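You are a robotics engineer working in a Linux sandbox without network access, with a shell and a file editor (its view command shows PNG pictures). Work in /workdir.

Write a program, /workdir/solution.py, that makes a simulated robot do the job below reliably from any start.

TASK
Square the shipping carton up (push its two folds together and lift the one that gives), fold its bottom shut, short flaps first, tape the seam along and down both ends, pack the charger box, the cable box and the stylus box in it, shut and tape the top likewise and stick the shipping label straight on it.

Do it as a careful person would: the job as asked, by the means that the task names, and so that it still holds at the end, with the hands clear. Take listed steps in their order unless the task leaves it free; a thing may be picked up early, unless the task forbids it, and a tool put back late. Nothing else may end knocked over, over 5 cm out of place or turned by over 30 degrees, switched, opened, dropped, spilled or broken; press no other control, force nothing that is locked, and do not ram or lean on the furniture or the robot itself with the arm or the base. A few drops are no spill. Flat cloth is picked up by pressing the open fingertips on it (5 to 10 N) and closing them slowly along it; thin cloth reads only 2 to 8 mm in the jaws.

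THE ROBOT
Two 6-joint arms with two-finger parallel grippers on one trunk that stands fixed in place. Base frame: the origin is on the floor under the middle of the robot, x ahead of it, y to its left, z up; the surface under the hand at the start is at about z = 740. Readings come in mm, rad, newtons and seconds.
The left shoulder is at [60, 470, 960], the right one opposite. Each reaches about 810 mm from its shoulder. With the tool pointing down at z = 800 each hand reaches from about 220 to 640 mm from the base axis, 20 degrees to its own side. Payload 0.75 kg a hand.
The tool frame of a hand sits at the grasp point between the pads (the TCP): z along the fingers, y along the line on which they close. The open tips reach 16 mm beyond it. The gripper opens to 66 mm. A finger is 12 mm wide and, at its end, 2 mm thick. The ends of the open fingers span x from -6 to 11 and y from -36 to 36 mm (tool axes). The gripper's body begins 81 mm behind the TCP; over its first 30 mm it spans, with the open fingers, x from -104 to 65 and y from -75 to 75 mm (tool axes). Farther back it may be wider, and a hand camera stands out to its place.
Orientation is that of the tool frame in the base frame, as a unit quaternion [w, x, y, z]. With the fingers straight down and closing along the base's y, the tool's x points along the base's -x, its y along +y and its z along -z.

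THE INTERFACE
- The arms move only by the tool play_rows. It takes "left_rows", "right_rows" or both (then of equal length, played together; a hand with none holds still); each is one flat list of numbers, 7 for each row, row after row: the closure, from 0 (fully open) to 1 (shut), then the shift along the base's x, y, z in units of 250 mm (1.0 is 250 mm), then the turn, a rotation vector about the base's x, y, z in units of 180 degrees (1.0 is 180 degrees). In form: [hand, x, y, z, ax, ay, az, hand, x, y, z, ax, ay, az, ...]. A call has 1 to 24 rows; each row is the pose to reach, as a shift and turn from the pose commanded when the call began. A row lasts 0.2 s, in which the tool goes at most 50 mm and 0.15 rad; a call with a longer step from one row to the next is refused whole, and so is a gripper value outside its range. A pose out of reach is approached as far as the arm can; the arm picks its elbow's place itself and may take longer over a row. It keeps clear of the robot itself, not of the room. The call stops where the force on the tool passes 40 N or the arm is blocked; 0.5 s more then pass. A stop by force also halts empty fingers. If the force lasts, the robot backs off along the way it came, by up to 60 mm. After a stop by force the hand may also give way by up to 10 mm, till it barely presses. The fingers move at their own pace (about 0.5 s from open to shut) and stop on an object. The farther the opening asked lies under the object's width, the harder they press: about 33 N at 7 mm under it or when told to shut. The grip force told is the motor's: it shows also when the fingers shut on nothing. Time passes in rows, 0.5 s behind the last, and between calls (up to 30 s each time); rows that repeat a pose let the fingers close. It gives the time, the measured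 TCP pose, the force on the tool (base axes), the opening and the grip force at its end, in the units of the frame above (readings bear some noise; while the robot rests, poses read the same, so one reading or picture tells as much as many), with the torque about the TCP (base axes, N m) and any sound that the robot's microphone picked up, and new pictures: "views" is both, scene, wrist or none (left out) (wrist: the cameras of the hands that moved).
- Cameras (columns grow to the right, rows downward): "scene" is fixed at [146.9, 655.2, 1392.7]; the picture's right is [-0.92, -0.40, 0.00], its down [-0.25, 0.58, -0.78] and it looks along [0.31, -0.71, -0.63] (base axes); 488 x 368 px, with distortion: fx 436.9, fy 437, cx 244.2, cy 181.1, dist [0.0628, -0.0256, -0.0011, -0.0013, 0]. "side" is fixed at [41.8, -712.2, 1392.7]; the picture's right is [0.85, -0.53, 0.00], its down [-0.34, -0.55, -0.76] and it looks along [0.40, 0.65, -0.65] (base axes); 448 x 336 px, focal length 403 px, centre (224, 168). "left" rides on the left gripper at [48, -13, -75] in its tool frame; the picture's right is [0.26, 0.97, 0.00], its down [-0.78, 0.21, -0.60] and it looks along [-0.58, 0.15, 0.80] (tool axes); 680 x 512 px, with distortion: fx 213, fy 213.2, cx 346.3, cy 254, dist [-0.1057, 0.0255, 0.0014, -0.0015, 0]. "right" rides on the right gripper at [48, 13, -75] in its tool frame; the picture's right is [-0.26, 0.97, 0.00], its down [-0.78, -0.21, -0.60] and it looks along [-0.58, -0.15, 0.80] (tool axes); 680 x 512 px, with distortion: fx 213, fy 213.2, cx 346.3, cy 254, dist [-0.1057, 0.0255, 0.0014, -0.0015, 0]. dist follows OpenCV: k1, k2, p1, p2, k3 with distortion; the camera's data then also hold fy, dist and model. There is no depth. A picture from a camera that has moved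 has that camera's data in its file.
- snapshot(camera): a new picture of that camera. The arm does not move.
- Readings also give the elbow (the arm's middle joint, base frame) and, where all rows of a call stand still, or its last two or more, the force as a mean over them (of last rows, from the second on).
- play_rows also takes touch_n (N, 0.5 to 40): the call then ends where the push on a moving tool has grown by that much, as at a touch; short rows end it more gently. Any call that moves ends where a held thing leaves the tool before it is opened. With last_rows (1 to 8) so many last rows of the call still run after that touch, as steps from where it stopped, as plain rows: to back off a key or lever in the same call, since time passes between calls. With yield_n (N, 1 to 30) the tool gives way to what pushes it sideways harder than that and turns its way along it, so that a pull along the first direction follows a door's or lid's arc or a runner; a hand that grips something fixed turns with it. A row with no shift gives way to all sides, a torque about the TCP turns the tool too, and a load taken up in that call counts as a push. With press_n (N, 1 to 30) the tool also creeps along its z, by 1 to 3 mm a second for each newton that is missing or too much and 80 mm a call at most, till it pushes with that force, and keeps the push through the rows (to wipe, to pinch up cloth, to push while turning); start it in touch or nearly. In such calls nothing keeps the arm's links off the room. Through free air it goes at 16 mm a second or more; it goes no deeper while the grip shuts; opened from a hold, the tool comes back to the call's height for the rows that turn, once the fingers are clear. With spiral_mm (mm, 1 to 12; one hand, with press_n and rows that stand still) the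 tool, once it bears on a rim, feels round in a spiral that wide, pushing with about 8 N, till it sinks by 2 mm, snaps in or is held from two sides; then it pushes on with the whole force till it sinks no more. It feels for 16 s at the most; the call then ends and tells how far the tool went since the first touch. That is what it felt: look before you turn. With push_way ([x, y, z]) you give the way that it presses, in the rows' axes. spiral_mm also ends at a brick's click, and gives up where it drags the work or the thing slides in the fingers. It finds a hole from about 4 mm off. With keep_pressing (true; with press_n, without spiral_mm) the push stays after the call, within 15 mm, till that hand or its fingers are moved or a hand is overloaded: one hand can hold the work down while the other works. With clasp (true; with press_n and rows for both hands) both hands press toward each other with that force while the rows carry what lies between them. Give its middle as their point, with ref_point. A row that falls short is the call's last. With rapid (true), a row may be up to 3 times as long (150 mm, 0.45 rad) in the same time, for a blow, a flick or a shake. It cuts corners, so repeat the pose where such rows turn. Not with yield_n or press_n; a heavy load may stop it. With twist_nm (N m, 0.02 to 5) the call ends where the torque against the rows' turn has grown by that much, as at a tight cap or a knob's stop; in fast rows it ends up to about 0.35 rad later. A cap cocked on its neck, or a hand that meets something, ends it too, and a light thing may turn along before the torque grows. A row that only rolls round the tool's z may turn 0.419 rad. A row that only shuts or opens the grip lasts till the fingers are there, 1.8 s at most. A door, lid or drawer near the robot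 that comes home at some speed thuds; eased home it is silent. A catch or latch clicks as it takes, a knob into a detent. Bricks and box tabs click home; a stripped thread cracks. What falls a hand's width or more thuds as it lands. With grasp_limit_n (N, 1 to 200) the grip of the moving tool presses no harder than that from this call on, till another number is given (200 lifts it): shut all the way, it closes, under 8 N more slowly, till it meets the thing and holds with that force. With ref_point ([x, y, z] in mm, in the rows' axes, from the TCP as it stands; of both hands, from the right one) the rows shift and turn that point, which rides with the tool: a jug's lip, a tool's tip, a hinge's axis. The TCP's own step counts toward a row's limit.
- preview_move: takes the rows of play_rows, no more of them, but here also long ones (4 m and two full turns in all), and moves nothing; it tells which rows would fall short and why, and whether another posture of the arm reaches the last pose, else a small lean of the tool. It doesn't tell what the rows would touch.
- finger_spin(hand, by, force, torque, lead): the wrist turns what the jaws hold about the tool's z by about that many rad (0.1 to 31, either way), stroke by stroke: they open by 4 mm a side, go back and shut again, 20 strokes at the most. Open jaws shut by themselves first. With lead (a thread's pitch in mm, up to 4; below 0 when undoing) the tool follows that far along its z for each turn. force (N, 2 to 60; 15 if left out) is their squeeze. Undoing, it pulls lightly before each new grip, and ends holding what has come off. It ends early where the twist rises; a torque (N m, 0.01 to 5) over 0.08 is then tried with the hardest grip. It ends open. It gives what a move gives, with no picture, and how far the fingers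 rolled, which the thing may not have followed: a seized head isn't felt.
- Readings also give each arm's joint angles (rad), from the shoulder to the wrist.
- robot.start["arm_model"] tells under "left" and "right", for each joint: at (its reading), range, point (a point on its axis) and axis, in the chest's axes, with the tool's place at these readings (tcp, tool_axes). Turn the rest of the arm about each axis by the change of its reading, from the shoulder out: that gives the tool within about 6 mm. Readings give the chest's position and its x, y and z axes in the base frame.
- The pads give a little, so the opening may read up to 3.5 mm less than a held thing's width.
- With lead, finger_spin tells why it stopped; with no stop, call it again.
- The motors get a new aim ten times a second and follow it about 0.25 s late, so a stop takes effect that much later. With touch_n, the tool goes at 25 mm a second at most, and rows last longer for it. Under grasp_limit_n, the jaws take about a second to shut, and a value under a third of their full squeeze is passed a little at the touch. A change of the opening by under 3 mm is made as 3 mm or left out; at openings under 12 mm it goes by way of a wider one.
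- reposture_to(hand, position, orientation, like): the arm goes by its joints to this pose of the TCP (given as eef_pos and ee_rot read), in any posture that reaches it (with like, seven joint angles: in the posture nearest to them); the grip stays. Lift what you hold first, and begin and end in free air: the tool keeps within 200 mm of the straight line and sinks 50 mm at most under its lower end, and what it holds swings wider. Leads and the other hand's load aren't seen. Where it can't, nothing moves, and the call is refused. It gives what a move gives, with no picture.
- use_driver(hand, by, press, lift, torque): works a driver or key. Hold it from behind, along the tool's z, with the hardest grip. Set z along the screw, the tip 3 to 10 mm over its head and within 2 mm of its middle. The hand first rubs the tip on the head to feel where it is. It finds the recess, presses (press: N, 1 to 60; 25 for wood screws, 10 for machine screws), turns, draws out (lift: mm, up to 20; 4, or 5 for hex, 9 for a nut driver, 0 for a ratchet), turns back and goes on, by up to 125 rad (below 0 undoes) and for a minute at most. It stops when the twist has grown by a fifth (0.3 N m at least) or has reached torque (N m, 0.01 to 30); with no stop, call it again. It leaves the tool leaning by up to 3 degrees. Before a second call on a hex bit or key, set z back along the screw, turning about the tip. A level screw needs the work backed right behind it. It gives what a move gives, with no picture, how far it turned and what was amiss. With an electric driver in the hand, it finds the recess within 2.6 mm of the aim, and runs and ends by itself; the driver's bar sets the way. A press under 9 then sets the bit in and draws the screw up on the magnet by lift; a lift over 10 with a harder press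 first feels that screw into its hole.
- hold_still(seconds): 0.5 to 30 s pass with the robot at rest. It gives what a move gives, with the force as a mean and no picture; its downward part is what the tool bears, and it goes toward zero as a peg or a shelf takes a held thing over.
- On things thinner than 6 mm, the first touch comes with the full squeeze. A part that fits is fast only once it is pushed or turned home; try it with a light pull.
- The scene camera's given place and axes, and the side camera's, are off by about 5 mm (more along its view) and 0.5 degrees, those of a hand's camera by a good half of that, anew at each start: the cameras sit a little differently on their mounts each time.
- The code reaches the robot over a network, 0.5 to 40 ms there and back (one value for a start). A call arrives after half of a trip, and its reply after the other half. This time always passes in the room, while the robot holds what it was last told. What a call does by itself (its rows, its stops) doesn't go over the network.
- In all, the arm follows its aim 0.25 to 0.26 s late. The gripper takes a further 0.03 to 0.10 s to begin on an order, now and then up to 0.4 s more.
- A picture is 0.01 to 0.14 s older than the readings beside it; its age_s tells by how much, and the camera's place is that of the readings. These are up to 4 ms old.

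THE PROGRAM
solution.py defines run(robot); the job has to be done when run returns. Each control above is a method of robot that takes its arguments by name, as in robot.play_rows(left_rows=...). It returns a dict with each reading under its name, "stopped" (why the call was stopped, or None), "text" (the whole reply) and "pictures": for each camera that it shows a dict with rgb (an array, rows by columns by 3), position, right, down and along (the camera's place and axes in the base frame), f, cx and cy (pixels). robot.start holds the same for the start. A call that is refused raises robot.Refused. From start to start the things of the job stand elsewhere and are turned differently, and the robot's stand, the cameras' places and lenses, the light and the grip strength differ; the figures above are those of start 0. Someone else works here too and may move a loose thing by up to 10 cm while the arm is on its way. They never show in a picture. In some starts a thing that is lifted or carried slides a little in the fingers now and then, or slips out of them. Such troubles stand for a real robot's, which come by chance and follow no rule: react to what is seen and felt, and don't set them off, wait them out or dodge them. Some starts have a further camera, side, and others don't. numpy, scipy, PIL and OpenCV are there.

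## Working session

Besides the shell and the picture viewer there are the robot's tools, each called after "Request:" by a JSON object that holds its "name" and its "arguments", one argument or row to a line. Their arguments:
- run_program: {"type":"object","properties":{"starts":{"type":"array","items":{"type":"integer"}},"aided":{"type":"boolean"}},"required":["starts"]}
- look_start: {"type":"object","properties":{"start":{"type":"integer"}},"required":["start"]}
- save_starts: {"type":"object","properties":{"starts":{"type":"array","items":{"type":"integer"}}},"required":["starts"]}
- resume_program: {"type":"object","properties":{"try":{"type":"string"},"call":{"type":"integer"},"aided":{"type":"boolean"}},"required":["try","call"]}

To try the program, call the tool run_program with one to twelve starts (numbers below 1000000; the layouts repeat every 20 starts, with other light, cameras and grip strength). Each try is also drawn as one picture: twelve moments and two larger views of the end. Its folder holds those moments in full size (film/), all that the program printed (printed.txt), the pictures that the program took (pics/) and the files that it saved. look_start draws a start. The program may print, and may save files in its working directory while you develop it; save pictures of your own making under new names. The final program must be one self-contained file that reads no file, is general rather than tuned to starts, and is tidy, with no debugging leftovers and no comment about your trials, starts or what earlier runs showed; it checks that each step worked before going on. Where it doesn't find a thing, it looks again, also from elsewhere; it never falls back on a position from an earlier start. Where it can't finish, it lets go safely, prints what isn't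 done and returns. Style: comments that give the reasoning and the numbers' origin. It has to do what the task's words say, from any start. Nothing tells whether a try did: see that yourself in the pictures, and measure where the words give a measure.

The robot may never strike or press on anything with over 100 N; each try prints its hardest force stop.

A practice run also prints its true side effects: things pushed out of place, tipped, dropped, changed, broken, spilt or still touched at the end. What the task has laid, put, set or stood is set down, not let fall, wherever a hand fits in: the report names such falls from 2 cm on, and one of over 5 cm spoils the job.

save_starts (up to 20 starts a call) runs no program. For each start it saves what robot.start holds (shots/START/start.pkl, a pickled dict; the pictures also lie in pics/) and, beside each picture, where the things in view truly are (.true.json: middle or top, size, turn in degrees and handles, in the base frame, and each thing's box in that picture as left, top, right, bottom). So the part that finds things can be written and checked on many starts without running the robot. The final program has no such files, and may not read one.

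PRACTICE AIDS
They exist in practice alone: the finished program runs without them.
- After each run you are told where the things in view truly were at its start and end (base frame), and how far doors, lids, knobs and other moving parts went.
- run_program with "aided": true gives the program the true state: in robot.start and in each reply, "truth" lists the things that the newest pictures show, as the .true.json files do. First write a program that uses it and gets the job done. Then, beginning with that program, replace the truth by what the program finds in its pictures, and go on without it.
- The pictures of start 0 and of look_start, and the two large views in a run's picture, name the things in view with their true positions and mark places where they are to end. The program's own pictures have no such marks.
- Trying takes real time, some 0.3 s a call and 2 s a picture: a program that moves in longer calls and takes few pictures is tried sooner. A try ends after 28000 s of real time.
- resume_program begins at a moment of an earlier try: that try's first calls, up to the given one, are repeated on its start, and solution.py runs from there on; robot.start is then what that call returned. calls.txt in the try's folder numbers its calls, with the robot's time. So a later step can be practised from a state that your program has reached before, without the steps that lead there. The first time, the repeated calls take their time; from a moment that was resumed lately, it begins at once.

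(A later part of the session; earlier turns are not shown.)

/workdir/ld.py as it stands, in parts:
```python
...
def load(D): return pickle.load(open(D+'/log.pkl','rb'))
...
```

Request:
{"name": "run_program", "arguments": {
  "starts": [308,311,313,314,315,316,317]
}}

```text
start 308: the program ran to its end; ended at 1828 s after 1075 calls; force stops 0; side effects: none; picture: runs/115_start308/film.png
truly, at the start (base frame, mm): shipping carton middle [317.0, -161.0, 742.0], turned -65.0 degrees; charger box middle [313.0, 25.0, 758.0], turned -87.0 degrees; shipping carton inside top [277.0, -180.0, 818.0], turned -65.0 degrees; cable box middle [230.0, 209.0, 752.0], turned -72.0 degrees; stylus box middle [270.0, 110.0, 751.0], turned 10.0 degrees; shipping label middle [470.0, 54.0, 815.0], turned -70.0 degrees; shipping carton back wall middle [380.0, -298.0, 751.0], turned to 178.0 degrees (shut 90.0, open 0.0); shipping carton back top flap middle [461.0, -260.0, 751.0], turned to 0.0 degrees (shut 90.0, open 0.0); shipping carton right wall middle [395.0, -330.0, 744.0], turned to 2.0 degrees (shut 90.0, open 0.0); shipping carton right top flap middle [472.0, -294.0, 744.0], turned to -0.0 degrees (shut 90.0, open 0.0); shipping carton back bottom flap middle [299.0, -335.0, 751.0], turned to 0.0 degrees (shut 90.0, open 0.0); leaflet middle [633.0, -243.0, 873.0], turned -88.0 degrees; label feeder middle [494.0, 63.0, 777.0], turned -70.0 degrees; shipping carton right bottom flap middle [318.0, -365.0, 744.0], turned to -0.0 degrees (shut 90.0, open 0.0); shipping carton front top flap middle [398.0, -124.0, 742.0], turned to 0.0 degrees (shut 90.0, open 0.0); shipping carton left wall middle [303.0, -129.0, 748.0], turned to 2.0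 degrees (shut 90.0, open 0.0)
truly, at the end (base frame, mm): shipping carton middle [457.0, -197.0, 792.0], turned -83.0 degrees; shipping label middle [346.0, -213.0, 845.0], turned -173.0 degrees; shipping carton right top flap middle [388.0, -283.0, 839.0], turned to 90.0 degrees (shut 90.0, open 0.0); shipping carton back top flap middle [343.0, -217.0, 843.0], turned to 90.3 degrees (shut 90.0, open 0.0); shipping carton right wall middle [394.0, -320.0, 792.0], turned to 87.4 degrees (shut 90.0, open 0.0); shipping carton front top flap middle [419.0, -202.0, 843.0], turned to 90.2 degrees (shut 90.0, open 0.0); shipping carton back wall middle [305.0, -221.0, 792.0], turned to 92.6 degrees (shut 90.0, open 0.0); shipping carton left top flap middle [374.0, -136.0, 839.0], turned to 90.0 degrees (shut 90.0, open 0.0); red tape gun middle [352.0, -587.0, 769.0], turned 33.0 degrees; shipping carton left wall middle [368.0, -98.0, 792.0], turned to 87.4 degrees (shut 90.0, open 0.0); leaflet middle [633.0, -243.0, 873.0], turned -88.0 degrees
truly, parts that move: shipping carton back wall turns from 90 (shut) to 0 (open) degrees: 178 at the start, 45 to 178 on the way, 92.6 at the end; shipping carton back top flap turns from 90 (shut) to 0 (open) degrees: 0 at the start, -41.9 to 90.3 on the way, 90.3 at the end; shipping carton right wall turns from 90 (shut) to 0 (open) degrees: 2 at the start, 2 to 135 on the way, 87.4 at the end; shipping carton right top flap turns from 90 (shut) to 0 (open) degrees: -0 at the start, -0 to 148.5 on the way, 90 at the end; shipping carton back bottom flap turns from 90 (shut) to 0 (open) degrees: 0 at the start, -1.8 to 90.4 on the way, 90 at the end; shipping carton right bottom flap turns from 90 (shut) to 0 (open) degrees: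 -0 at the start, -1.1 to 153.1 on the way, 89.8 at the end; shipping carton front top flap turns from 90 (shut) to 0 (open) degrees: 0 at the start, -51.1 to 90.3 on the way, 90.2 at the end; shipping carton left wall turns from 90 (shut) to 0 (open) degrees: 2 at the start, 2 to 135 on the way, 87.4 at the end
The carton is packed, taped and labelled.

start 311: the program ran to its end; ended at 2044 s after 1174 calls; force stops 1, the hardest at 43 N; side effects: none; picture: runs/115_start311/film.png
truly, at the start (base frame, mm): shipping carton middle [299.0, -242.0, 742.0], turned -78.0 degrees; charger box middle [264.0, -54.0, 758.0], turned 162.0 degrees; shipping carton inside top [256.0, -251.0, 818.0], turned -78.0 degrees; cable box middle [262.0, 247.0, 752.0], turned 175.0 degrees; stylus box middle [412.0, -20.0, 751.0], turned -176.0 degrees; shipping label middle [335.0, 88.0, 815.0], turned -89.0 degrees; label feeder middle [361.0, 89.0, 777.0], turned -89.0 degrees; shipping carton back wall middle [330.0, -388.0, 751.0], turned to 178.0 degrees (shut 90.0, open 0.0); shipping carton back bottom flap middle [243.0, -406.0, 751.0], turned to 0.0 degrees (shut 90.0, open 0.0); shipping carton back top flap middle [417.0, -371.0, 751.0], turned to 0.0 degrees (shut 90.0, open 0.0); shipping carton left wall middle [292.0, -207.0, 748.0], turned to 2.0 degrees (shut 90.0, open 0.0); shipping carton front bottom flap middle [212.0, -259.0, 742.0], turned to 0.0 degrees (shut 90.0, open 0.0); shipping carton front top flap middle [387.0, -224.0, 742.0], turned to 0.0 degrees (shut 90.0, open 0.0); shipping carton left bottom flap middle [209.0, -224.0, 748.0], turned to 0.0 degrees (shut 90.0, open 0.0); shipping carton left top flap middle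 [376.0, -190.0, 748.0], turned to 0.0 degrees (shut 90.0, open 0.0); shipping carton right bottom flap middle [253.0, -440.0, 744.0], turned to -0.0 degrees (shut 90.0, open 0.0)
truly, at the end (base frame, mm): shipping carton middle [487.0, -196.0, 792.0], turned -82.0 degrees; shipping label middle [380.0, -215.0, 845.0], turned -173.0 degrees; shipping carton right top flap middle [420.0, -283.0, 838.0], turned to 91.5 degrees (shut 90.0, open 0.0); shipping carton back top flap middle [373.0, -218.0, 843.0], turned to 90.3 degrees (shut 90.0, open 0.0); shipping carton right wall middle [427.0, -320.0, 792.0], turned to 87.4 degrees (shut 90.0, open 0.0); shipping carton front top flap middle [449.0, -201.0, 843.0], turned to 90.3 degrees (shut 90.0, open 0.0); shipping carton back wall middle [336.0, -223.0, 792.0], turned to 92.6 degrees (shut 90.0, open 0.0); shipping carton left top flap middle [403.0, -136.0, 838.0], turned to 91.2 degrees (shut 90.0, open 0.0); shipping carton left wall middle [396.0, -99.0, 792.0], turned to 87.4 degrees (shut 90.0, open 0.0); leaflet middle [622.0, -259.0, 873.0], turned -92.0 degrees
truly, parts that move: shipping carton back wall turns from 90 (shut) to 0 (open) degrees: 178 at the start, 45 to 178 on the way, 92.6 at the end; shipping carton back bottom flap turns from 90 (shut) to 0 (open) degrees: 0 at the start, -1.8 to 90.4 on the way, 90 at the end; shipping carton back top flap turns from 90 (shut) to 0 (open) degrees: 0 at the start, -40.3 to 90.4 on the way, 90.3 at the end; shipping carton left wall turns from 90 (shut) to 0 (open) degrees: 2 at the start, 2 to 135 on the way, 87.4 at the end; shipping carton front bottom flap turns from 90 (shut) to 0 (open) degrees: 0 at the start, 0 to 90.4 on the way, 90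 at the end; shipping carton front top flap turns from 90 (shut) to 0 (open) degrees: 0 at the start, -52.6 to 90.4 on the way, 90.3 at the end; shipping carton left bottom flap turns from 90 (shut) to 0 (open) degrees: 0 at the start, 0 to 152.6 on the way, 89.7 at the end; shipping carton left top flap turns from 90 (shut) to 0 (open) degrees: 0 at the start, 0 to 150.5 on the way, 91.2 at the end
Trouble with squaring the carton: a move was stopped (stopped in row 3 (right hand): the force on the tool passed its limit at 43 N (the readings are from after the stop); the commanded pose is now the measured one).
The carton is packed, taped and labelled.

start 313: the program ran to its end; ended at 1805 s after 1034 calls; force stops 0; side effects: none; picture: runs/115_start313/film.png
truly, at the start (base frame, mm): shipping carton middle [425.0, -175.0, 742.0], turned -90.0 degrees; charger box middle [427.0, 10.0, 758.0], turned 13.0 degrees; shipping carton inside top [380.0, -175.0, 818.0], turned -90.0 degrees; cable box middle [434.0, 150.0, 752.0], turned 140.0 degrees; stylus box middle [329.0, 128.0, 751.0], turned 106.0 degrees; shipping label middle [535.0, 95.0, 815.0], turned -90.0 degrees; shipping carton back wall middle [425.0, -325.0, 751.0], turned to 178.0 degrees (shut 90.0, open 0.0); shipping carton back top flap middle [514.0, -325.0, 751.0], turned to 0.0 degrees (shut 90.0, open 0.0); shipping carton right wall middle [425.0, -360.0, 744.0], turned to 2.0 degrees (shut 90.0, open 0.0); shipping carton right top flap middle [510.0, -360.0, 744.0], turned to -0.0 degrees (shut 90.0, open 0.0); shipping carton back bottom flap middle [336.0, -325.0, 751.0], turned to 0.0 degrees (shut 90.0, open 0.0); shipping carton right bottom flap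 middle [340.0, -360.0, 744.0], turned to -0.0 degrees (shut 90.0, open 0.0); shipping carton front top flap middle [514.0, -175.0, 742.0], turned to 0.0 degrees (shut 90.0, open 0.0); shipping carton left wall middle [425.0, -140.0, 748.0], turned to 2.0 degrees (shut 90.0, open 0.0); shipping carton left top flap middle [510.0, -140.0, 748.0], turned to 0.0 degrees (shut 90.0, open 0.0); label feeder middle [561.0, 95.0, 777.0], turned -90.0 degrees
truly, at the end (base frame, mm): shipping carton middle [454.0, -198.0, 792.0], turned -81.0 degrees; shipping label middle [346.0, -215.0, 845.0], turned -171.0 degrees; shipping carton right top flap middle [389.0, -285.0, 838.0], turned to 91.3 degrees (shut 90.0, open 0.0); shipping carton back top flap middle [340.0, -220.0, 843.0], turned to 90.4 degrees (shut 90.0, open 0.0); shipping carton right wall middle [396.0, -323.0, 792.0], turned to 88.3 degrees (shut 90.0, open 0.0); shipping carton front top flap middle [416.0, -204.0, 843.0], turned to 90.3 degrees (shut 90.0, open 0.0); shipping carton back wall middle [302.0, -226.0, 792.0], turned to 91.7 degrees (shut 90.0, open 0.0); shipping carton left top flap middle [367.0, -139.0, 838.0], turned to 91.7 degrees (shut 90.0, open 0.0); shipping carton left wall middle [360.0, -102.0, 792.0], turned to 88.3 degrees (shut 90.0, open 0.0); red tape gun middle [449.0, -586.0, 769.0], turned 10.0 degrees
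truly, parts that move: shipping carton back wall turns from 90 (shut) to 0 (open) degrees: 178 at the start, 45 to 178 on the way, 91.7 at the end; shipping carton back top flap turns from 90 (shut) to 0 (open) degrees: 0 at the start, -57.1 to 90.4 on the way, 90.4 at the end; shipping carton right wall turns from 90 (shut) to 0 (open) degrees: 2 at the start, 2 to 135 on the way, 88.3 at the end; shipping carton right top flap turns from 90 (shut) to 0 (open) degrees: -0 at the start, -0.1 to 151 on the way, 91.3 at the end; shipping carton back bottom flap turns from 90 (shut) to 0 (open) degrees: 0 at the start, -1.8 to 90.5 on the way, 90 at the end; shipping carton right bottom flap turns from 90 (shut) to 0 (open) degrees: -0 at the start, -0 to 157.1 on the way, 89.8 at the end; shipping carton front top flap turns from 90 (shut) to 0 (open) degrees: 0 at the start, -47 to 90.4 on the way, 90.3 at the end; shipping carton left wall turns from 90 (shut) to 0 (open) degrees: 2 at the start, 2 to 135 on the way, 88.3 at the end
The carton is packed, taped and labelled.

start 314: the program ran to its end; ended at 1894 s after 1141 calls; force stops 0; side effects: none; picture: runs/115_start314/film.png
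truly, at the start (base frame, mm): shipping carton middle [424.0, -91.0, 742.0], turned -92.0 degrees; charger box middle [356.0, 84.0, 758.0], turned 37.0 degrees; shipping carton inside top [380.0, -89.0, 818.0], turned -92.0 degrees; cable box middle [357.0, 255.0, 752.0], turned 98.0 degrees; stylus box middle [258.0, 123.0, 751.0], turned -97.0 degrees; shipping label middle [526.0, 180.0, 815.0], turned -107.0 degrees; shipping carton left bottom flap middle [341.0, -53.0, 748.0], turned to 0.0 degrees (shut 90.0, open 0.0); shipping carton front bottom flap middle [335.0, -88.0, 742.0], turned to 0.0 degrees (shut 90.0, open 0.0); label feeder middle [551.0, 172.0, 777.0], turned -107.0 degrees; shipping carton left wall middle [426.0, -56.0, 748.0], turned to 2.0 degrees (shut 90.0, open 0.0); shipping carton back bottom flap middle [330.0, -238.0, 751.0], turned to 0.0 degrees (shut 90.0, open 0.0); shipping carton back wall middle [419.0, -241.0, 751.0], turned to 178.0 degrees (shut 90.0, open 0.0); shipping carton right bottom flap middle [333.0, -273.0, 744.0], turned to -0.0 degrees (shut 90.0, open 0.0); shipping carton left top flap middle [510.0, -59.0, 748.0], turned to 0.0 degrees (shut 90.0, open 0.0); shipping carton front top flap middle [513.0, -94.0, 742.0], turned to 0.0 degrees (shut 90.0, open 0.0); shipping carton right wall middle [418.0, -276.0, 744.0], turned to 2.0 degrees (shut 90.0, open 0.0)
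truly, at the end (base frame, mm): shipping carton middle [458.0, -196.0, 792.0], turned -82.0 degrees; shipping label middle [347.0, -217.0, 845.0], turned -172.0 degrees; shipping carton right top flap middle [391.0, -284.0, 839.0], turned to 90.0 degrees (shut 90.0, open 0.0); shipping carton back top flap middle [344.0, -220.0, 843.0], turned to 90.3 degrees (shut 90.0, open 0.0); shipping carton right wall middle [399.0, -321.0, 792.0], turned to 87.4 degrees (shut 90.0, open 0.0); shipping carton front top flap middle [420.0, -202.0, 843.0], turned to 90.3 degrees (shut 90.0, open 0.0); shipping carton back wall middle [307.0, -225.0, 792.0], turned to 92.6 degrees (shut 90.0, open 0.0); shipping carton left top flap middle [373.0, -138.0, 839.0], turned to 90.5 degrees (shut 90.0, open 0.0); red tape gun middle [380.0, -497.0, 769.0], turned 11.0 degrees; shipping carton left wall middle [366.0, -100.0, 792.0], turned to 87.4 degrees (shut 90.0, open 0.0)
truly, parts that move: shipping carton left bottom flap turns from 90 (shut) to 0 (open) degrees: 0 at the start, 0 to 154.2 on the way, 89.7 at the end; shipping carton front bottom flap turns from 90 (shut) to 0 (open) degrees: 0 at the start, 0 to 90.3 on the way, 90 at the end; shipping carton left wall turns from 90 (shut) to 0 (open) degrees: 2 at the start, 2 to 134.8 on the way, 87.4 at the end; shipping carton back bottom flap turns from 90 (shut) to 0 (open) degrees: 0 at the start, -1.8 to 90.3 on the way, 90 at the end; shipping carton back wall turns from 90 (shut) to 0 (open) degrees: 178 at the start, 45.2 to 178 on the way, 92.6 at the end; shipping carton right bottom flap turns from 90 (shut) to 0 (open) degrees: -0 at the start, -0 to 154.2 on the way, 89.7 at the end; shipping carton left top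 flap turns from 90 (shut) to 0 (open) degrees: 0 at the start, 0 to 149.8 on the way, 90.5 at the end; shipping carton front top flap turns from 90 (shut) to 0 (open) degrees: 0 at the start, -49.7 to 90.3 on the way, 90.3 at the end
The carton is packed, taped and labelled.

start 315: the program ran to its end; ended at 1750 s after 1006 calls; force stops 0; side effects: none; picture: runs/115_start315/film.png
truly, at the start (base frame, mm): shipping carton middle [395.0, -259.0, 742.0], turned -108.0 degrees; charger box middle [386.0, -58.0, 758.0], turned -7.0 degrees; shipping carton inside top [353.0, -245.0, 818.0], turned -108.0 degrees; cable box middle [320.0, 160.0, 752.0], turned -34.0 degrees; stylus box middle [220.0, 25.0, 751.0], turned -88.0 degrees; shipping label middle [435.0, 45.0, 815.0], turned -90.0 degrees; shipping carton back top flap middle [433.0, -429.0, 751.0], turned to 0.0 degrees (shut 90.0, open 0.0); shipping carton front top flap middle [480.0, -286.0, 742.0], turned to 0.0 degrees (shut 90.0, open 0.0); shipping carton back wall middle [348.0, -401.0, 751.0], turned to 178.0 degrees (shut 90.0, open 0.0); shipping carton left top flap middle [487.0, -252.0, 748.0], turned to 0.0 degrees (shut 90.0, open 0.0); shipping carton left wall middle [406.0, -225.0, 748.0], turned to 2.0 degrees (shut 90.0, open 0.0); leaflet middle [674.0, -300.0, 873.0], turned -90.0 degrees; shipping carton right top flap middle [418.0, -461.0, 744.0], turned to -0.0 degrees (shut 90.0, open 0.0); shipping carton right wall middle [337.0, -435.0, 744.0], turned to 2.0 degrees (shut 90.0, open 0.0); label feeder middle [461.0, 45.0, 777.0], turned -90.0 degrees; shipping carton back bottom flap middle [264.0, -373.0, 751.0], turned to 0.0 degrees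 (shut 90.0, open 0.0)
truly, at the end (base frame, mm): shipping carton middle [439.0, -194.0, 792.0], turned -75.0 degrees; shipping label middle [333.0, -221.0, 845.0], turned -166.0 degrees; shipping carton right top flap middle [384.0, -283.0, 838.0], turned to 92.0 degrees (shut 90.0, open 0.0); shipping carton back top flap middle [326.0, -220.0, 843.0], turned to 90.4 degrees (shut 90.0, open 0.0); shipping carton front top flap middle [402.0, -204.0, 843.0], turned to 90.3 degrees (shut 90.0, open 0.0); shipping carton right wall middle [393.0, -320.0, 792.0], turned to 91.5 degrees (shut 90.0, open 0.0); shipping carton back wall middle [290.0, -230.0, 792.0], turned to 88.5 degrees (shut 90.0, open 0.0); shipping carton left top flap middle [344.0, -141.0, 838.0], turned to 91.4 degrees (shut 90.0, open 0.0); shipping carton left wall middle [335.0, -104.0, 792.0], turned to 91.5 degrees (shut 90.0, open 0.0); red tape gun middle [347.0, -640.0, 769.0], turned 11.0 degrees
truly, parts that move: shipping carton back top flap turns from 90 (shut) to 0 (open) degrees: 0 at the start, -46.9 to 90.4 on the way, 90.4 at the end; shipping carton front top flap turns from 90 (shut) to 0 (open) degrees: 0 at the start, -43.5 to 90.5 on the way, 90.3 at the end; shipping carton back wall turns from 90 (shut) to 0 (open) degrees: 178 at the start, 45 to 178 on the way, 88.5 at the end; shipping carton left top flap turns from 90 (shut) to 0 (open) degrees: 0 at the start, 0 to 151.1 on the way, 91.4 at the end; shipping carton left wall turns from 90 (shut) to 0 (open) degrees: 2 at the start, 2 to 135 on the way, 91.5 at the end; shipping carton right top flap turns from 90 (shut) to 0 (open) degrees: -0 at the start, -3.6 to 151.8 on the way, 92 at the end; shipping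 carton right wall turns from 90 (shut) to 0 (open) degrees: 2 at the start, 2 to 135 on the way, 91.5 at the end; shipping carton back bottom flap turns from 90 (shut) to 0 (open) degrees: 0 at the start, -1.9 to 90.5 on the way, 90.1 at the end
The carton is packed, taped and labelled.

start 316: the program ran to its end; ended at 1813 s after 1045 calls; force stops 0; side effects: none; picture: runs/115_start316/film.png
truly, at the start (base frame, mm): charger box middle [495.0, -84.0, 758.0], turned -64.0 degrees; shipping carton inside top [451.0, -271.0, 818.0], turned -98.0 degrees; cable box middle [423.0, 98.0, 752.0], turned -126.0 degrees; stylus box middle [371.0, -53.0, 751.0], turned 102.0 degrees; shipping label middle [574.0, 62.0, 815.0], turned -90.0 degrees; shipping carton back bottom flap middle [385.0, -413.0, 751.0], turned to 0.0 degrees (shut 90.0, open 0.0); shipping carton back wall middle [473.0, -426.0, 751.0], turned to 178.0 degrees (shut 90.0, open 0.0); shipping carton front bottom flap middle [407.0, -264.0, 742.0], turned to 0.0 degrees (shut 90.0, open 0.0); shipping carton left bottom flap middle [416.0, -230.0, 748.0], turned to 0.0 degrees (shut 90.0, open 0.0); shipping carton left wall middle [500.0, -243.0, 748.0], turned to 2.0 degrees (shut 90.0, open 0.0); shipping carton back top flap middle [561.0, -439.0, 751.0], turned to 0.0 degrees (shut 90.0, open 0.0); shipping carton front top flap middle [583.0, -290.0, 742.0], turned to 0.0 degrees (shut 90.0, open 0.0); shipping carton left top flap middle [584.0, -255.0, 748.0], turned to 0.0 degrees (shut 90.0, open 0.0); label feeder middle [600.0, 62.0, 777.0], turned -90.0 degrees; red tape gun middle [518.0, -675.0, 769.0], turned -10.0 degrees; leaflet middle [806.0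, -357.0, 873.0], turned -90.0 degrees
truly, at the end (base frame, mm): shipping carton middle [461.0, -205.0, 792.0], turned -83.0 degrees; shipping label middle [354.0, -220.0, 845.0], turned -172.0 degrees; shipping carton right top flap middle [393.0, -291.0, 838.0], turned to 91.0 degrees (shut 90.0, open 0.0); shipping carton back top flap middle [347.0, -225.0, 843.0], turned to 90.4 degrees (shut 90.0, open 0.0); shipping carton right wall middle [400.0, -328.0, 792.0], turned to 87.9 degrees (shut 90.0, open 0.0); shipping carton front top flap middle [423.0, -210.0, 843.0], turned to 90.3 degrees (shut 90.0, open 0.0); shipping carton back wall middle [309.0, -230.0, 792.0], turned to 92.1 degrees (shut 90.0, open 0.0); shipping carton left top flap middle [377.0, -144.0, 838.0], turned to 91.4 degrees (shut 90.0, open 0.0); shipping carton left wall middle [370.0, -107.0, 792.0], turned to 87.9 degrees (shut 90.0, open 0.0)
truly, parts that move: shipping carton back bottom flap turns from 90 (shut) to 0 (open) degrees: 0 at the start, -1.8 to 90.5 on the way, 90.1 at the end; shipping carton back wall turns from 90 (shut) to 0 (open) degrees: 178 at the start, 45 to 178 on the way, 92.1 at the end; shipping carton front bottom flap turns from 90 (shut) to 0 (open) degrees: 0 at the start, 0 to 90.5 on the way, 90.1 at the end; shipping carton left bottom flap turns from 90 (shut) to 0 (open) degrees: 0 at the start, 0 to 156.4 on the way, 89.8 at the end; shipping carton left wall turns from 90 (shut) to 0 (open) degrees: 2 at the start, 2 to 135 on the way, 87.9 at the end; shipping carton back top flap turns from 90 (shut) to 0 (open) degrees: 0 at the start, -46.5 to 90.4 on the way, 90.4 at the end; shipping carton front top flap turns from 90 (shut)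 to 0 (open) degrees: 0 at the start, -40.6 to 90.4 on the way, 90.3 at the end; shipping carton left top flap turns from 90 (shut) to 0 (open) degrees: 0 at the start, 0 to 151 on the way, 91.4 at the end
The carton is packed, taped and labelled.

start 317: the program ran to its end; ended at 2265 s after 1350 calls; force stops 0; side effects: none; picture: runs/115_start317/film.png
truly, at the start (base frame, mm): charger box middle [454.0, -111.0, 758.0], turned -21.0 degrees; shipping carton inside top [430.0, -275.0, 818.0], turned -90.0 degrees; cable box middle [446.0, 138.0, 752.0], turned -80.0 degrees; stylus box middle [415.0, 30.0, 751.0], turned 174.0 degrees; shipping label middle [585.0, -5.0, 815.0], turned -90.0 degrees; shipping carton back bottom flap middle [386.0, -425.0, 751.0], turned to 0.0 degrees (shut 90.0, open 0.0); shipping carton back wall middle [475.0, -425.0, 751.0], turned to 178.0 degrees (shut 90.0, open 0.0); shipping carton right bottom flap middle [390.0, -460.0, 744.0], turned to -0.0 degrees (shut 90.0, open 0.0); shipping carton right wall middle [475.0, -460.0, 744.0], turned to 2.0 degrees (shut 90.0, open 0.0); shipping carton front bottom flap middle [386.0, -275.0, 742.0], turned to 0.0 degrees (shut 90.0, open 0.0); shipping carton left bottom flap middle [390.0, -240.0, 748.0], turned to 0.0 degrees (shut 90.0, open 0.0); shipping carton back top flap middle [564.0, -425.0, 751.0], turned to 0.0 degrees (shut 90.0, open 0.0); shipping carton left wall middle [475.0, -240.0, 748.0], turned to 2.0 degrees (shut 90.0, open 0.0); shipping carton right top flap middle [560.0, -460.0, 744.0], turned to -0.0 degrees (shut 90.0, open 0.0); shipping carton front top flap middle [564.0, -275.0, 742.0], turned to 0.0 degrees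 (shut 90.0, open 0.0); shipping carton left top flap middle [560.0, -240.0, 748.0], turned to 0.0 degrees (shut 90.0, open 0.0)
truly, at the end (base frame, mm): shipping carton middle [462.0, -195.0, 792.0], turned -82.0 degrees; shipping label middle [352.0, -211.0, 845.0], turned -172.0 degrees; shipping carton right top flap middle [395.0, -282.0, 838.0], turned to 91.7 degrees (shut 90.0, open 0.0); shipping carton back top flap middle [349.0, -217.0, 843.0], turned to 90.3 degrees (shut 90.0, open 0.0); shipping carton right wall middle [402.0, -320.0, 792.0], turned to 87.4 degrees (shut 90.0, open 0.0); shipping carton front top flap middle [424.0, -200.0, 843.0], turned to 90.3 degrees (shut 90.0, open 0.0); shipping carton back wall middle [311.0, -223.0, 792.0], turned to 92.6 degrees (shut 90.0, open 0.0); shipping carton left top flap middle [378.0, -136.0, 838.0], turned to 91.8 degrees (shut 90.0, open 0.0); shipping carton left wall middle [371.0, -98.0, 792.0], turned to 87.4 degrees (shut 90.0, open 0.0)
truly, parts that move: shipping carton back bottom flap turns from 90 (shut) to 0 (open) degrees: 0 at the start, -1.8 to 90.4 on the way, 90.1 at the end; shipping carton back wall turns from 90 (shut) to 0 (open) degrees: 178 at the start, 45 to 178 on the way, 92.6 at the end; shipping carton right bottom flap turns from 90 (shut) to 0 (open) degrees: -0 at the start, -0 to 155.9 on the way, 89.8 at the end; shipping carton right wall turns from 90 (shut) to 0 (open) degrees: 2 at the start, 2 to 135 on the way, 87.4 at the end; shipping carton front bottom flap turns from 90 (shut) to 0 (open) degrees: 0 at the start, 0 to 90.4 on the way, 90.2 at the end; shipping carton left bottom flap turns from 90 (shut) to 0 (open) degrees: 0 at the start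, 0 to 156.1 on the way, 89.7 at the end; shipping carton back top flap turns from 90 (shut) to 0 (open) degrees: 0 at the start, -49.1 to 90.4 on the way, 90.3 at the end; shipping carton left wall turns from 90 (shut) to 0 (open) degrees: 2 at the start, 2 to 135 on the way, 87.4 at the end
The carton is packed, taped and labelled.
```

```bash
cd /workdir; cat sheet.py; python3 sheet.py v/a.png runs/115_start308 runs/115_start311 runs/115_start313 runs/115_start314; python3 sheet.py v/b.png runs/115_start315 runs/115_start316 runs/115_start317
```

```text
"sheet.py OUT RUN... : per run the taped bottom (left, right view), the packed carton, the end (left, right view)"
import sys,glob,json,os,cv2,numpy as np
def crop(D,n,cam,point,r,size=256):
    j=json.load(open(f'{D}/pics/{n:03d}_{cam}.json')); im=cv2.imread(f'{D}/pics/{n:03d}_{cam}.png')
    R=np.column_stack([j['right'],j['down'],j['along']]); d=np.array(point)-j['position']; dist=np.linalg.norm(d); z=d/dist
    up=np.array([0,0,1.]) if z[2]>-0.9 else np.array([1.,0,0]); x=np.cross(z,up); x/=np.linalg.norm(x); y=np.cross(z,x)
    u,v=np.meshgrid(*[np.linspace(-r,r,size)]*2); c=(d+u[...,None]*x+v[...,None]*y)@R; a,b=c[...,0]/c[...,2],c[...,1]/c[...,2]; r2=a*a+b*b
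    k=1+j['dist'][0]*r2+j['dist'][1]*r2*r2
    o=cv2.remap(im,np.float32(a*k*j['f']+j['cx']),np.float32(b*k*j['f']+j['cy']),cv2.INTER_CUBIC)
    return np.clip(o*(190/np.percentile(o,97)),0,255).astype(np.uint8)
rows=[]
for D in sys.argv[2:]:
    P=sorted((int(os.path.basename(f).split('_')[0]),os.path.basename(f)[:-5].split('_')[1],json.load(open(f))) for f in glob.glob(D+'/pics/*.json') if 'true' not in f and not os.path.basename(f).startswith('000'))
    sets=[n for n,c,j in P if c=='left' and any(m==n+1 and d=='right' for m,d,_ in P) and any(m==n+2 and d=='scene' for m,d,_ in P)]
    hold=[n for n,c,j in P if c=='right' and n>250 and j['along'][2]>-0.35 and j['position'][1]<-450]
    inside=[n for n,c,j in P if c=='right' and n>hold[0] and n<hold[-1] and j['along'][2]<-0.6 and np.hypot(j['position'][0]-385,j['position'][1]+212)<150 and j['position'][2]>1040 and n-1 not in sets]
    b=min(n for n in sets if n>max(h for h in hold if h<inside[0])); e=sets[-1]; i=inside[-1]
    row=[crop(D,b,'left',(390,-212,850),165),crop(D,b+1,'right',(390,-212,850),165),crop(D,i,'right',(390,-212,790),150),crop(D,e,'left',(390,-212,800),150),crop(D,e+1,'right',(390,-212,800),150)]
    cv2.putText(row[0],D.split('_')[-1],(4,16),0,.55,(0,255,255),2); rows.append(np.hstack(row))
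cv2.imwrite(sys.argv[1],np.vstack(rows))
```

View /workdir/v/a.png

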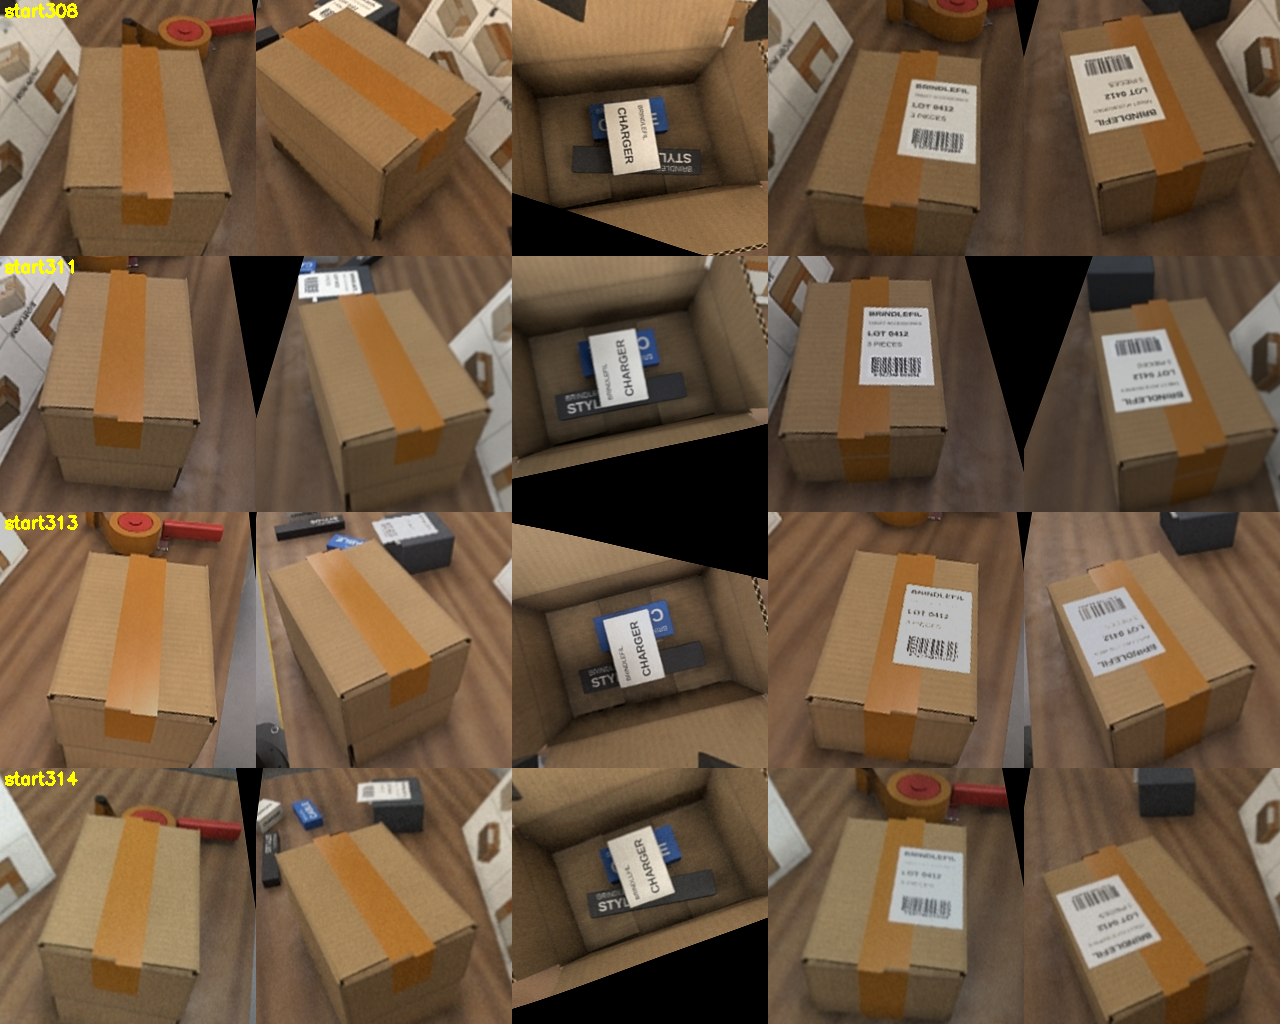

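View /workdir/v/b.png

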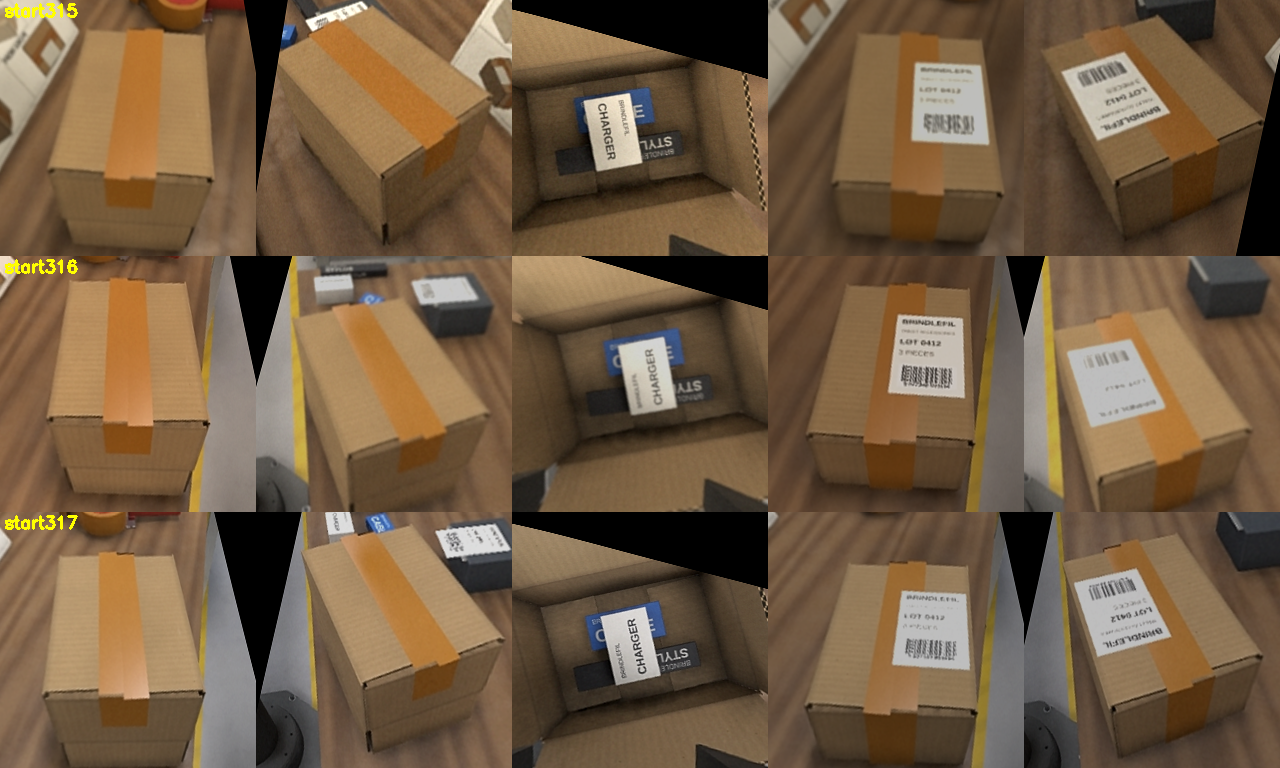

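```bash
cd /workdir && sed -i 's/^    n=0$/    n=0; Refused=KeyError/' mock.py && cat > /tmp/pl.py <<'E'
import sys,glob,json,os,numpy as np
D=sys.argv[1]; a,b=int(sys.argv[2]),int(sys.argv[3])
P=sorted((int(os.path.basename(f).split('_')[0]),os.path.basename(f)[:-5].split('_')[1],json.load(open(f))) for f in glob.glob(D+'/pics/*.json') if 'true' not in f)
print(' '.join('%d%s%s'%(n,c[:2],'' if c in('scene','side') or len(sys.argv)>4 else np.round(j['position']).astype(int).tolist()) for n,c,j in P if a<=n<=b))
E
python3 /tmp/pl.py runs/115_start311 70 200; grep -n -i "stop" runs/115_start311/calls.txt | head; python3 /tmp/pl.py runs/115_start317 70 1400 s; ls runs/115_start317/film
```

```text
70ri[253, -277, 1145] 72ri[346, -329, 1142] 75ri[345, -571, 1143] 80le[300, 43, 1185] 82le[360, 40, 1150] 84le[363, 300, 1184] 88sc 89si 93le[211, -61, 952] 99le[214, -57, 880] 118ri[455, -50, 902] 124ri[456, -48, 864] 134ri[310, -42, 850] 138ri[305, -45, 809] 156le[304, -47, 914] 158le[298, -47, 872] 173le[257, 368, 1184] 174ri[233, -323, 1136] 175sc 176si 181le[256, 368, 1187] 182ri[236, -318, 1136] 183sc 184si 200le[255, 369, 1189]
70le 72le 77sc 78si 82le 88le 104le 109le 126le 127ri 128sc 129si 137le 138ri 139sc 140si 147le 148ri 149sc 150si 163le 164ri 165sc 166si 173le 174ri 175sc 176si 206le 207ri 208sc 209si 226le 227ri 228sc 229si 249le 250ri 251sc 252si 268le 269ri 270sc 271si 285le 286ri 287sc 288si 303le 304ri 305sc 306si 332le 333ri 334sc 335si 338le 339ri 340sc 341si 347ri 350ri 359ri 362le 363ri 364sc 365si 374ri 376ri 378ri 381ri 387ri 389ri 408ri 411le 412ri 413sc 414si 431le 432ri 433sc 434si 451le 452ri 453sc 454si 461ri 465ri 474ri 476le 477ri 478sc 479si 486ri 488ri 490ri 492ri 495ri 500ri 502ri 504ri 506ri 523ri 526le 527ri 528sc 529si 536ri 540ri 551ri 553le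 554ri 555sc 556si 562ri 564ri 566ri 568ri 571ri 576ri 578ri 580ri 582ri 601ri 604le 605ri 606sc 607si 612ri 615ri 625ri 627le 628ri 629sc 630si 636ri 638ri 640ri 642ri 645ri 650ri 652ri 654ri 656ri 675ri 678le 679ri 680sc 681si 687ri 690ri 702ri 704le 705ri 706sc 707si 713ri 715ri 717ri 720ri 725ri 727ri 729ri 731ri 750ri 753le 754ri 755sc 756si 763ri 767ri 776ri 778le 779ri 780sc 781si 787ri 789ri 791ri 793ri 796ri 801ri 803ri 805ri 807ri 824ri 827le 828ri 829sc 830si 838le 839ri 840sc 841si 862le 863ri 864sc 865si 882le 883ri 884sc 885si 898le 899ri 900sc 901si 904le 905ri 906sc 907si 911le 915le 929le 930ri 931sc 932si 936ri 941ri 954ri 956le 957ri 958sc 959si 963le 968le 979le 980ri 981sc 982si 986ri 991ri 1005ri 1007le 1008ri 1009sc 1010si 1014le 1019le 1033le 1034ri 1035sc 1036si 1040ri 1045ri 1058ri 1062le 1063ri 1064sc 1065si 1078le 1079ri 1080sc 1081si 1094le 1095ri 1096sc 1097si 1109le 1110ri 1111sc 1112si 1138le 1139ri 1140sc 1141si 1144le 1145ri 1146sc 1147si 1153ri 1155ri 1164ri 1166le 1167ri 1168sc 1169si 1177ri 1179ri 1181ri 1183ri 1186ri 1191ri 1193ri 1211ri 1214le 1215ri 1216sc 1217si 1234le 1235ri 1236sc 1237si 1254le 1255ri 1256sc 1257si 1265ri 1267ri 1276ri 1278le 1279ri 1280sc 1281si 1290ri 1292ri 1294ri 1296ri 1299ri 1304ri 1306ri 1321ri 1324le 1325ri 1326sc 1327si 1330le 1331ri 1332sc 1333si 1338le 1343le 1354le 1355ri 1356sc 1357si 1362ri 1377le 1378ri 1379sc 1380si 1390le 1391ri 1392sc 1393si
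00_0s.png
01_193s.png
02_366s.png
03_685s.png
04_1082s.png
05_1295s.png
06_1474s.png
07_1648s.png
08_1867s.png
09_2148s.png
10_2189s.png
11_2265s.png
```

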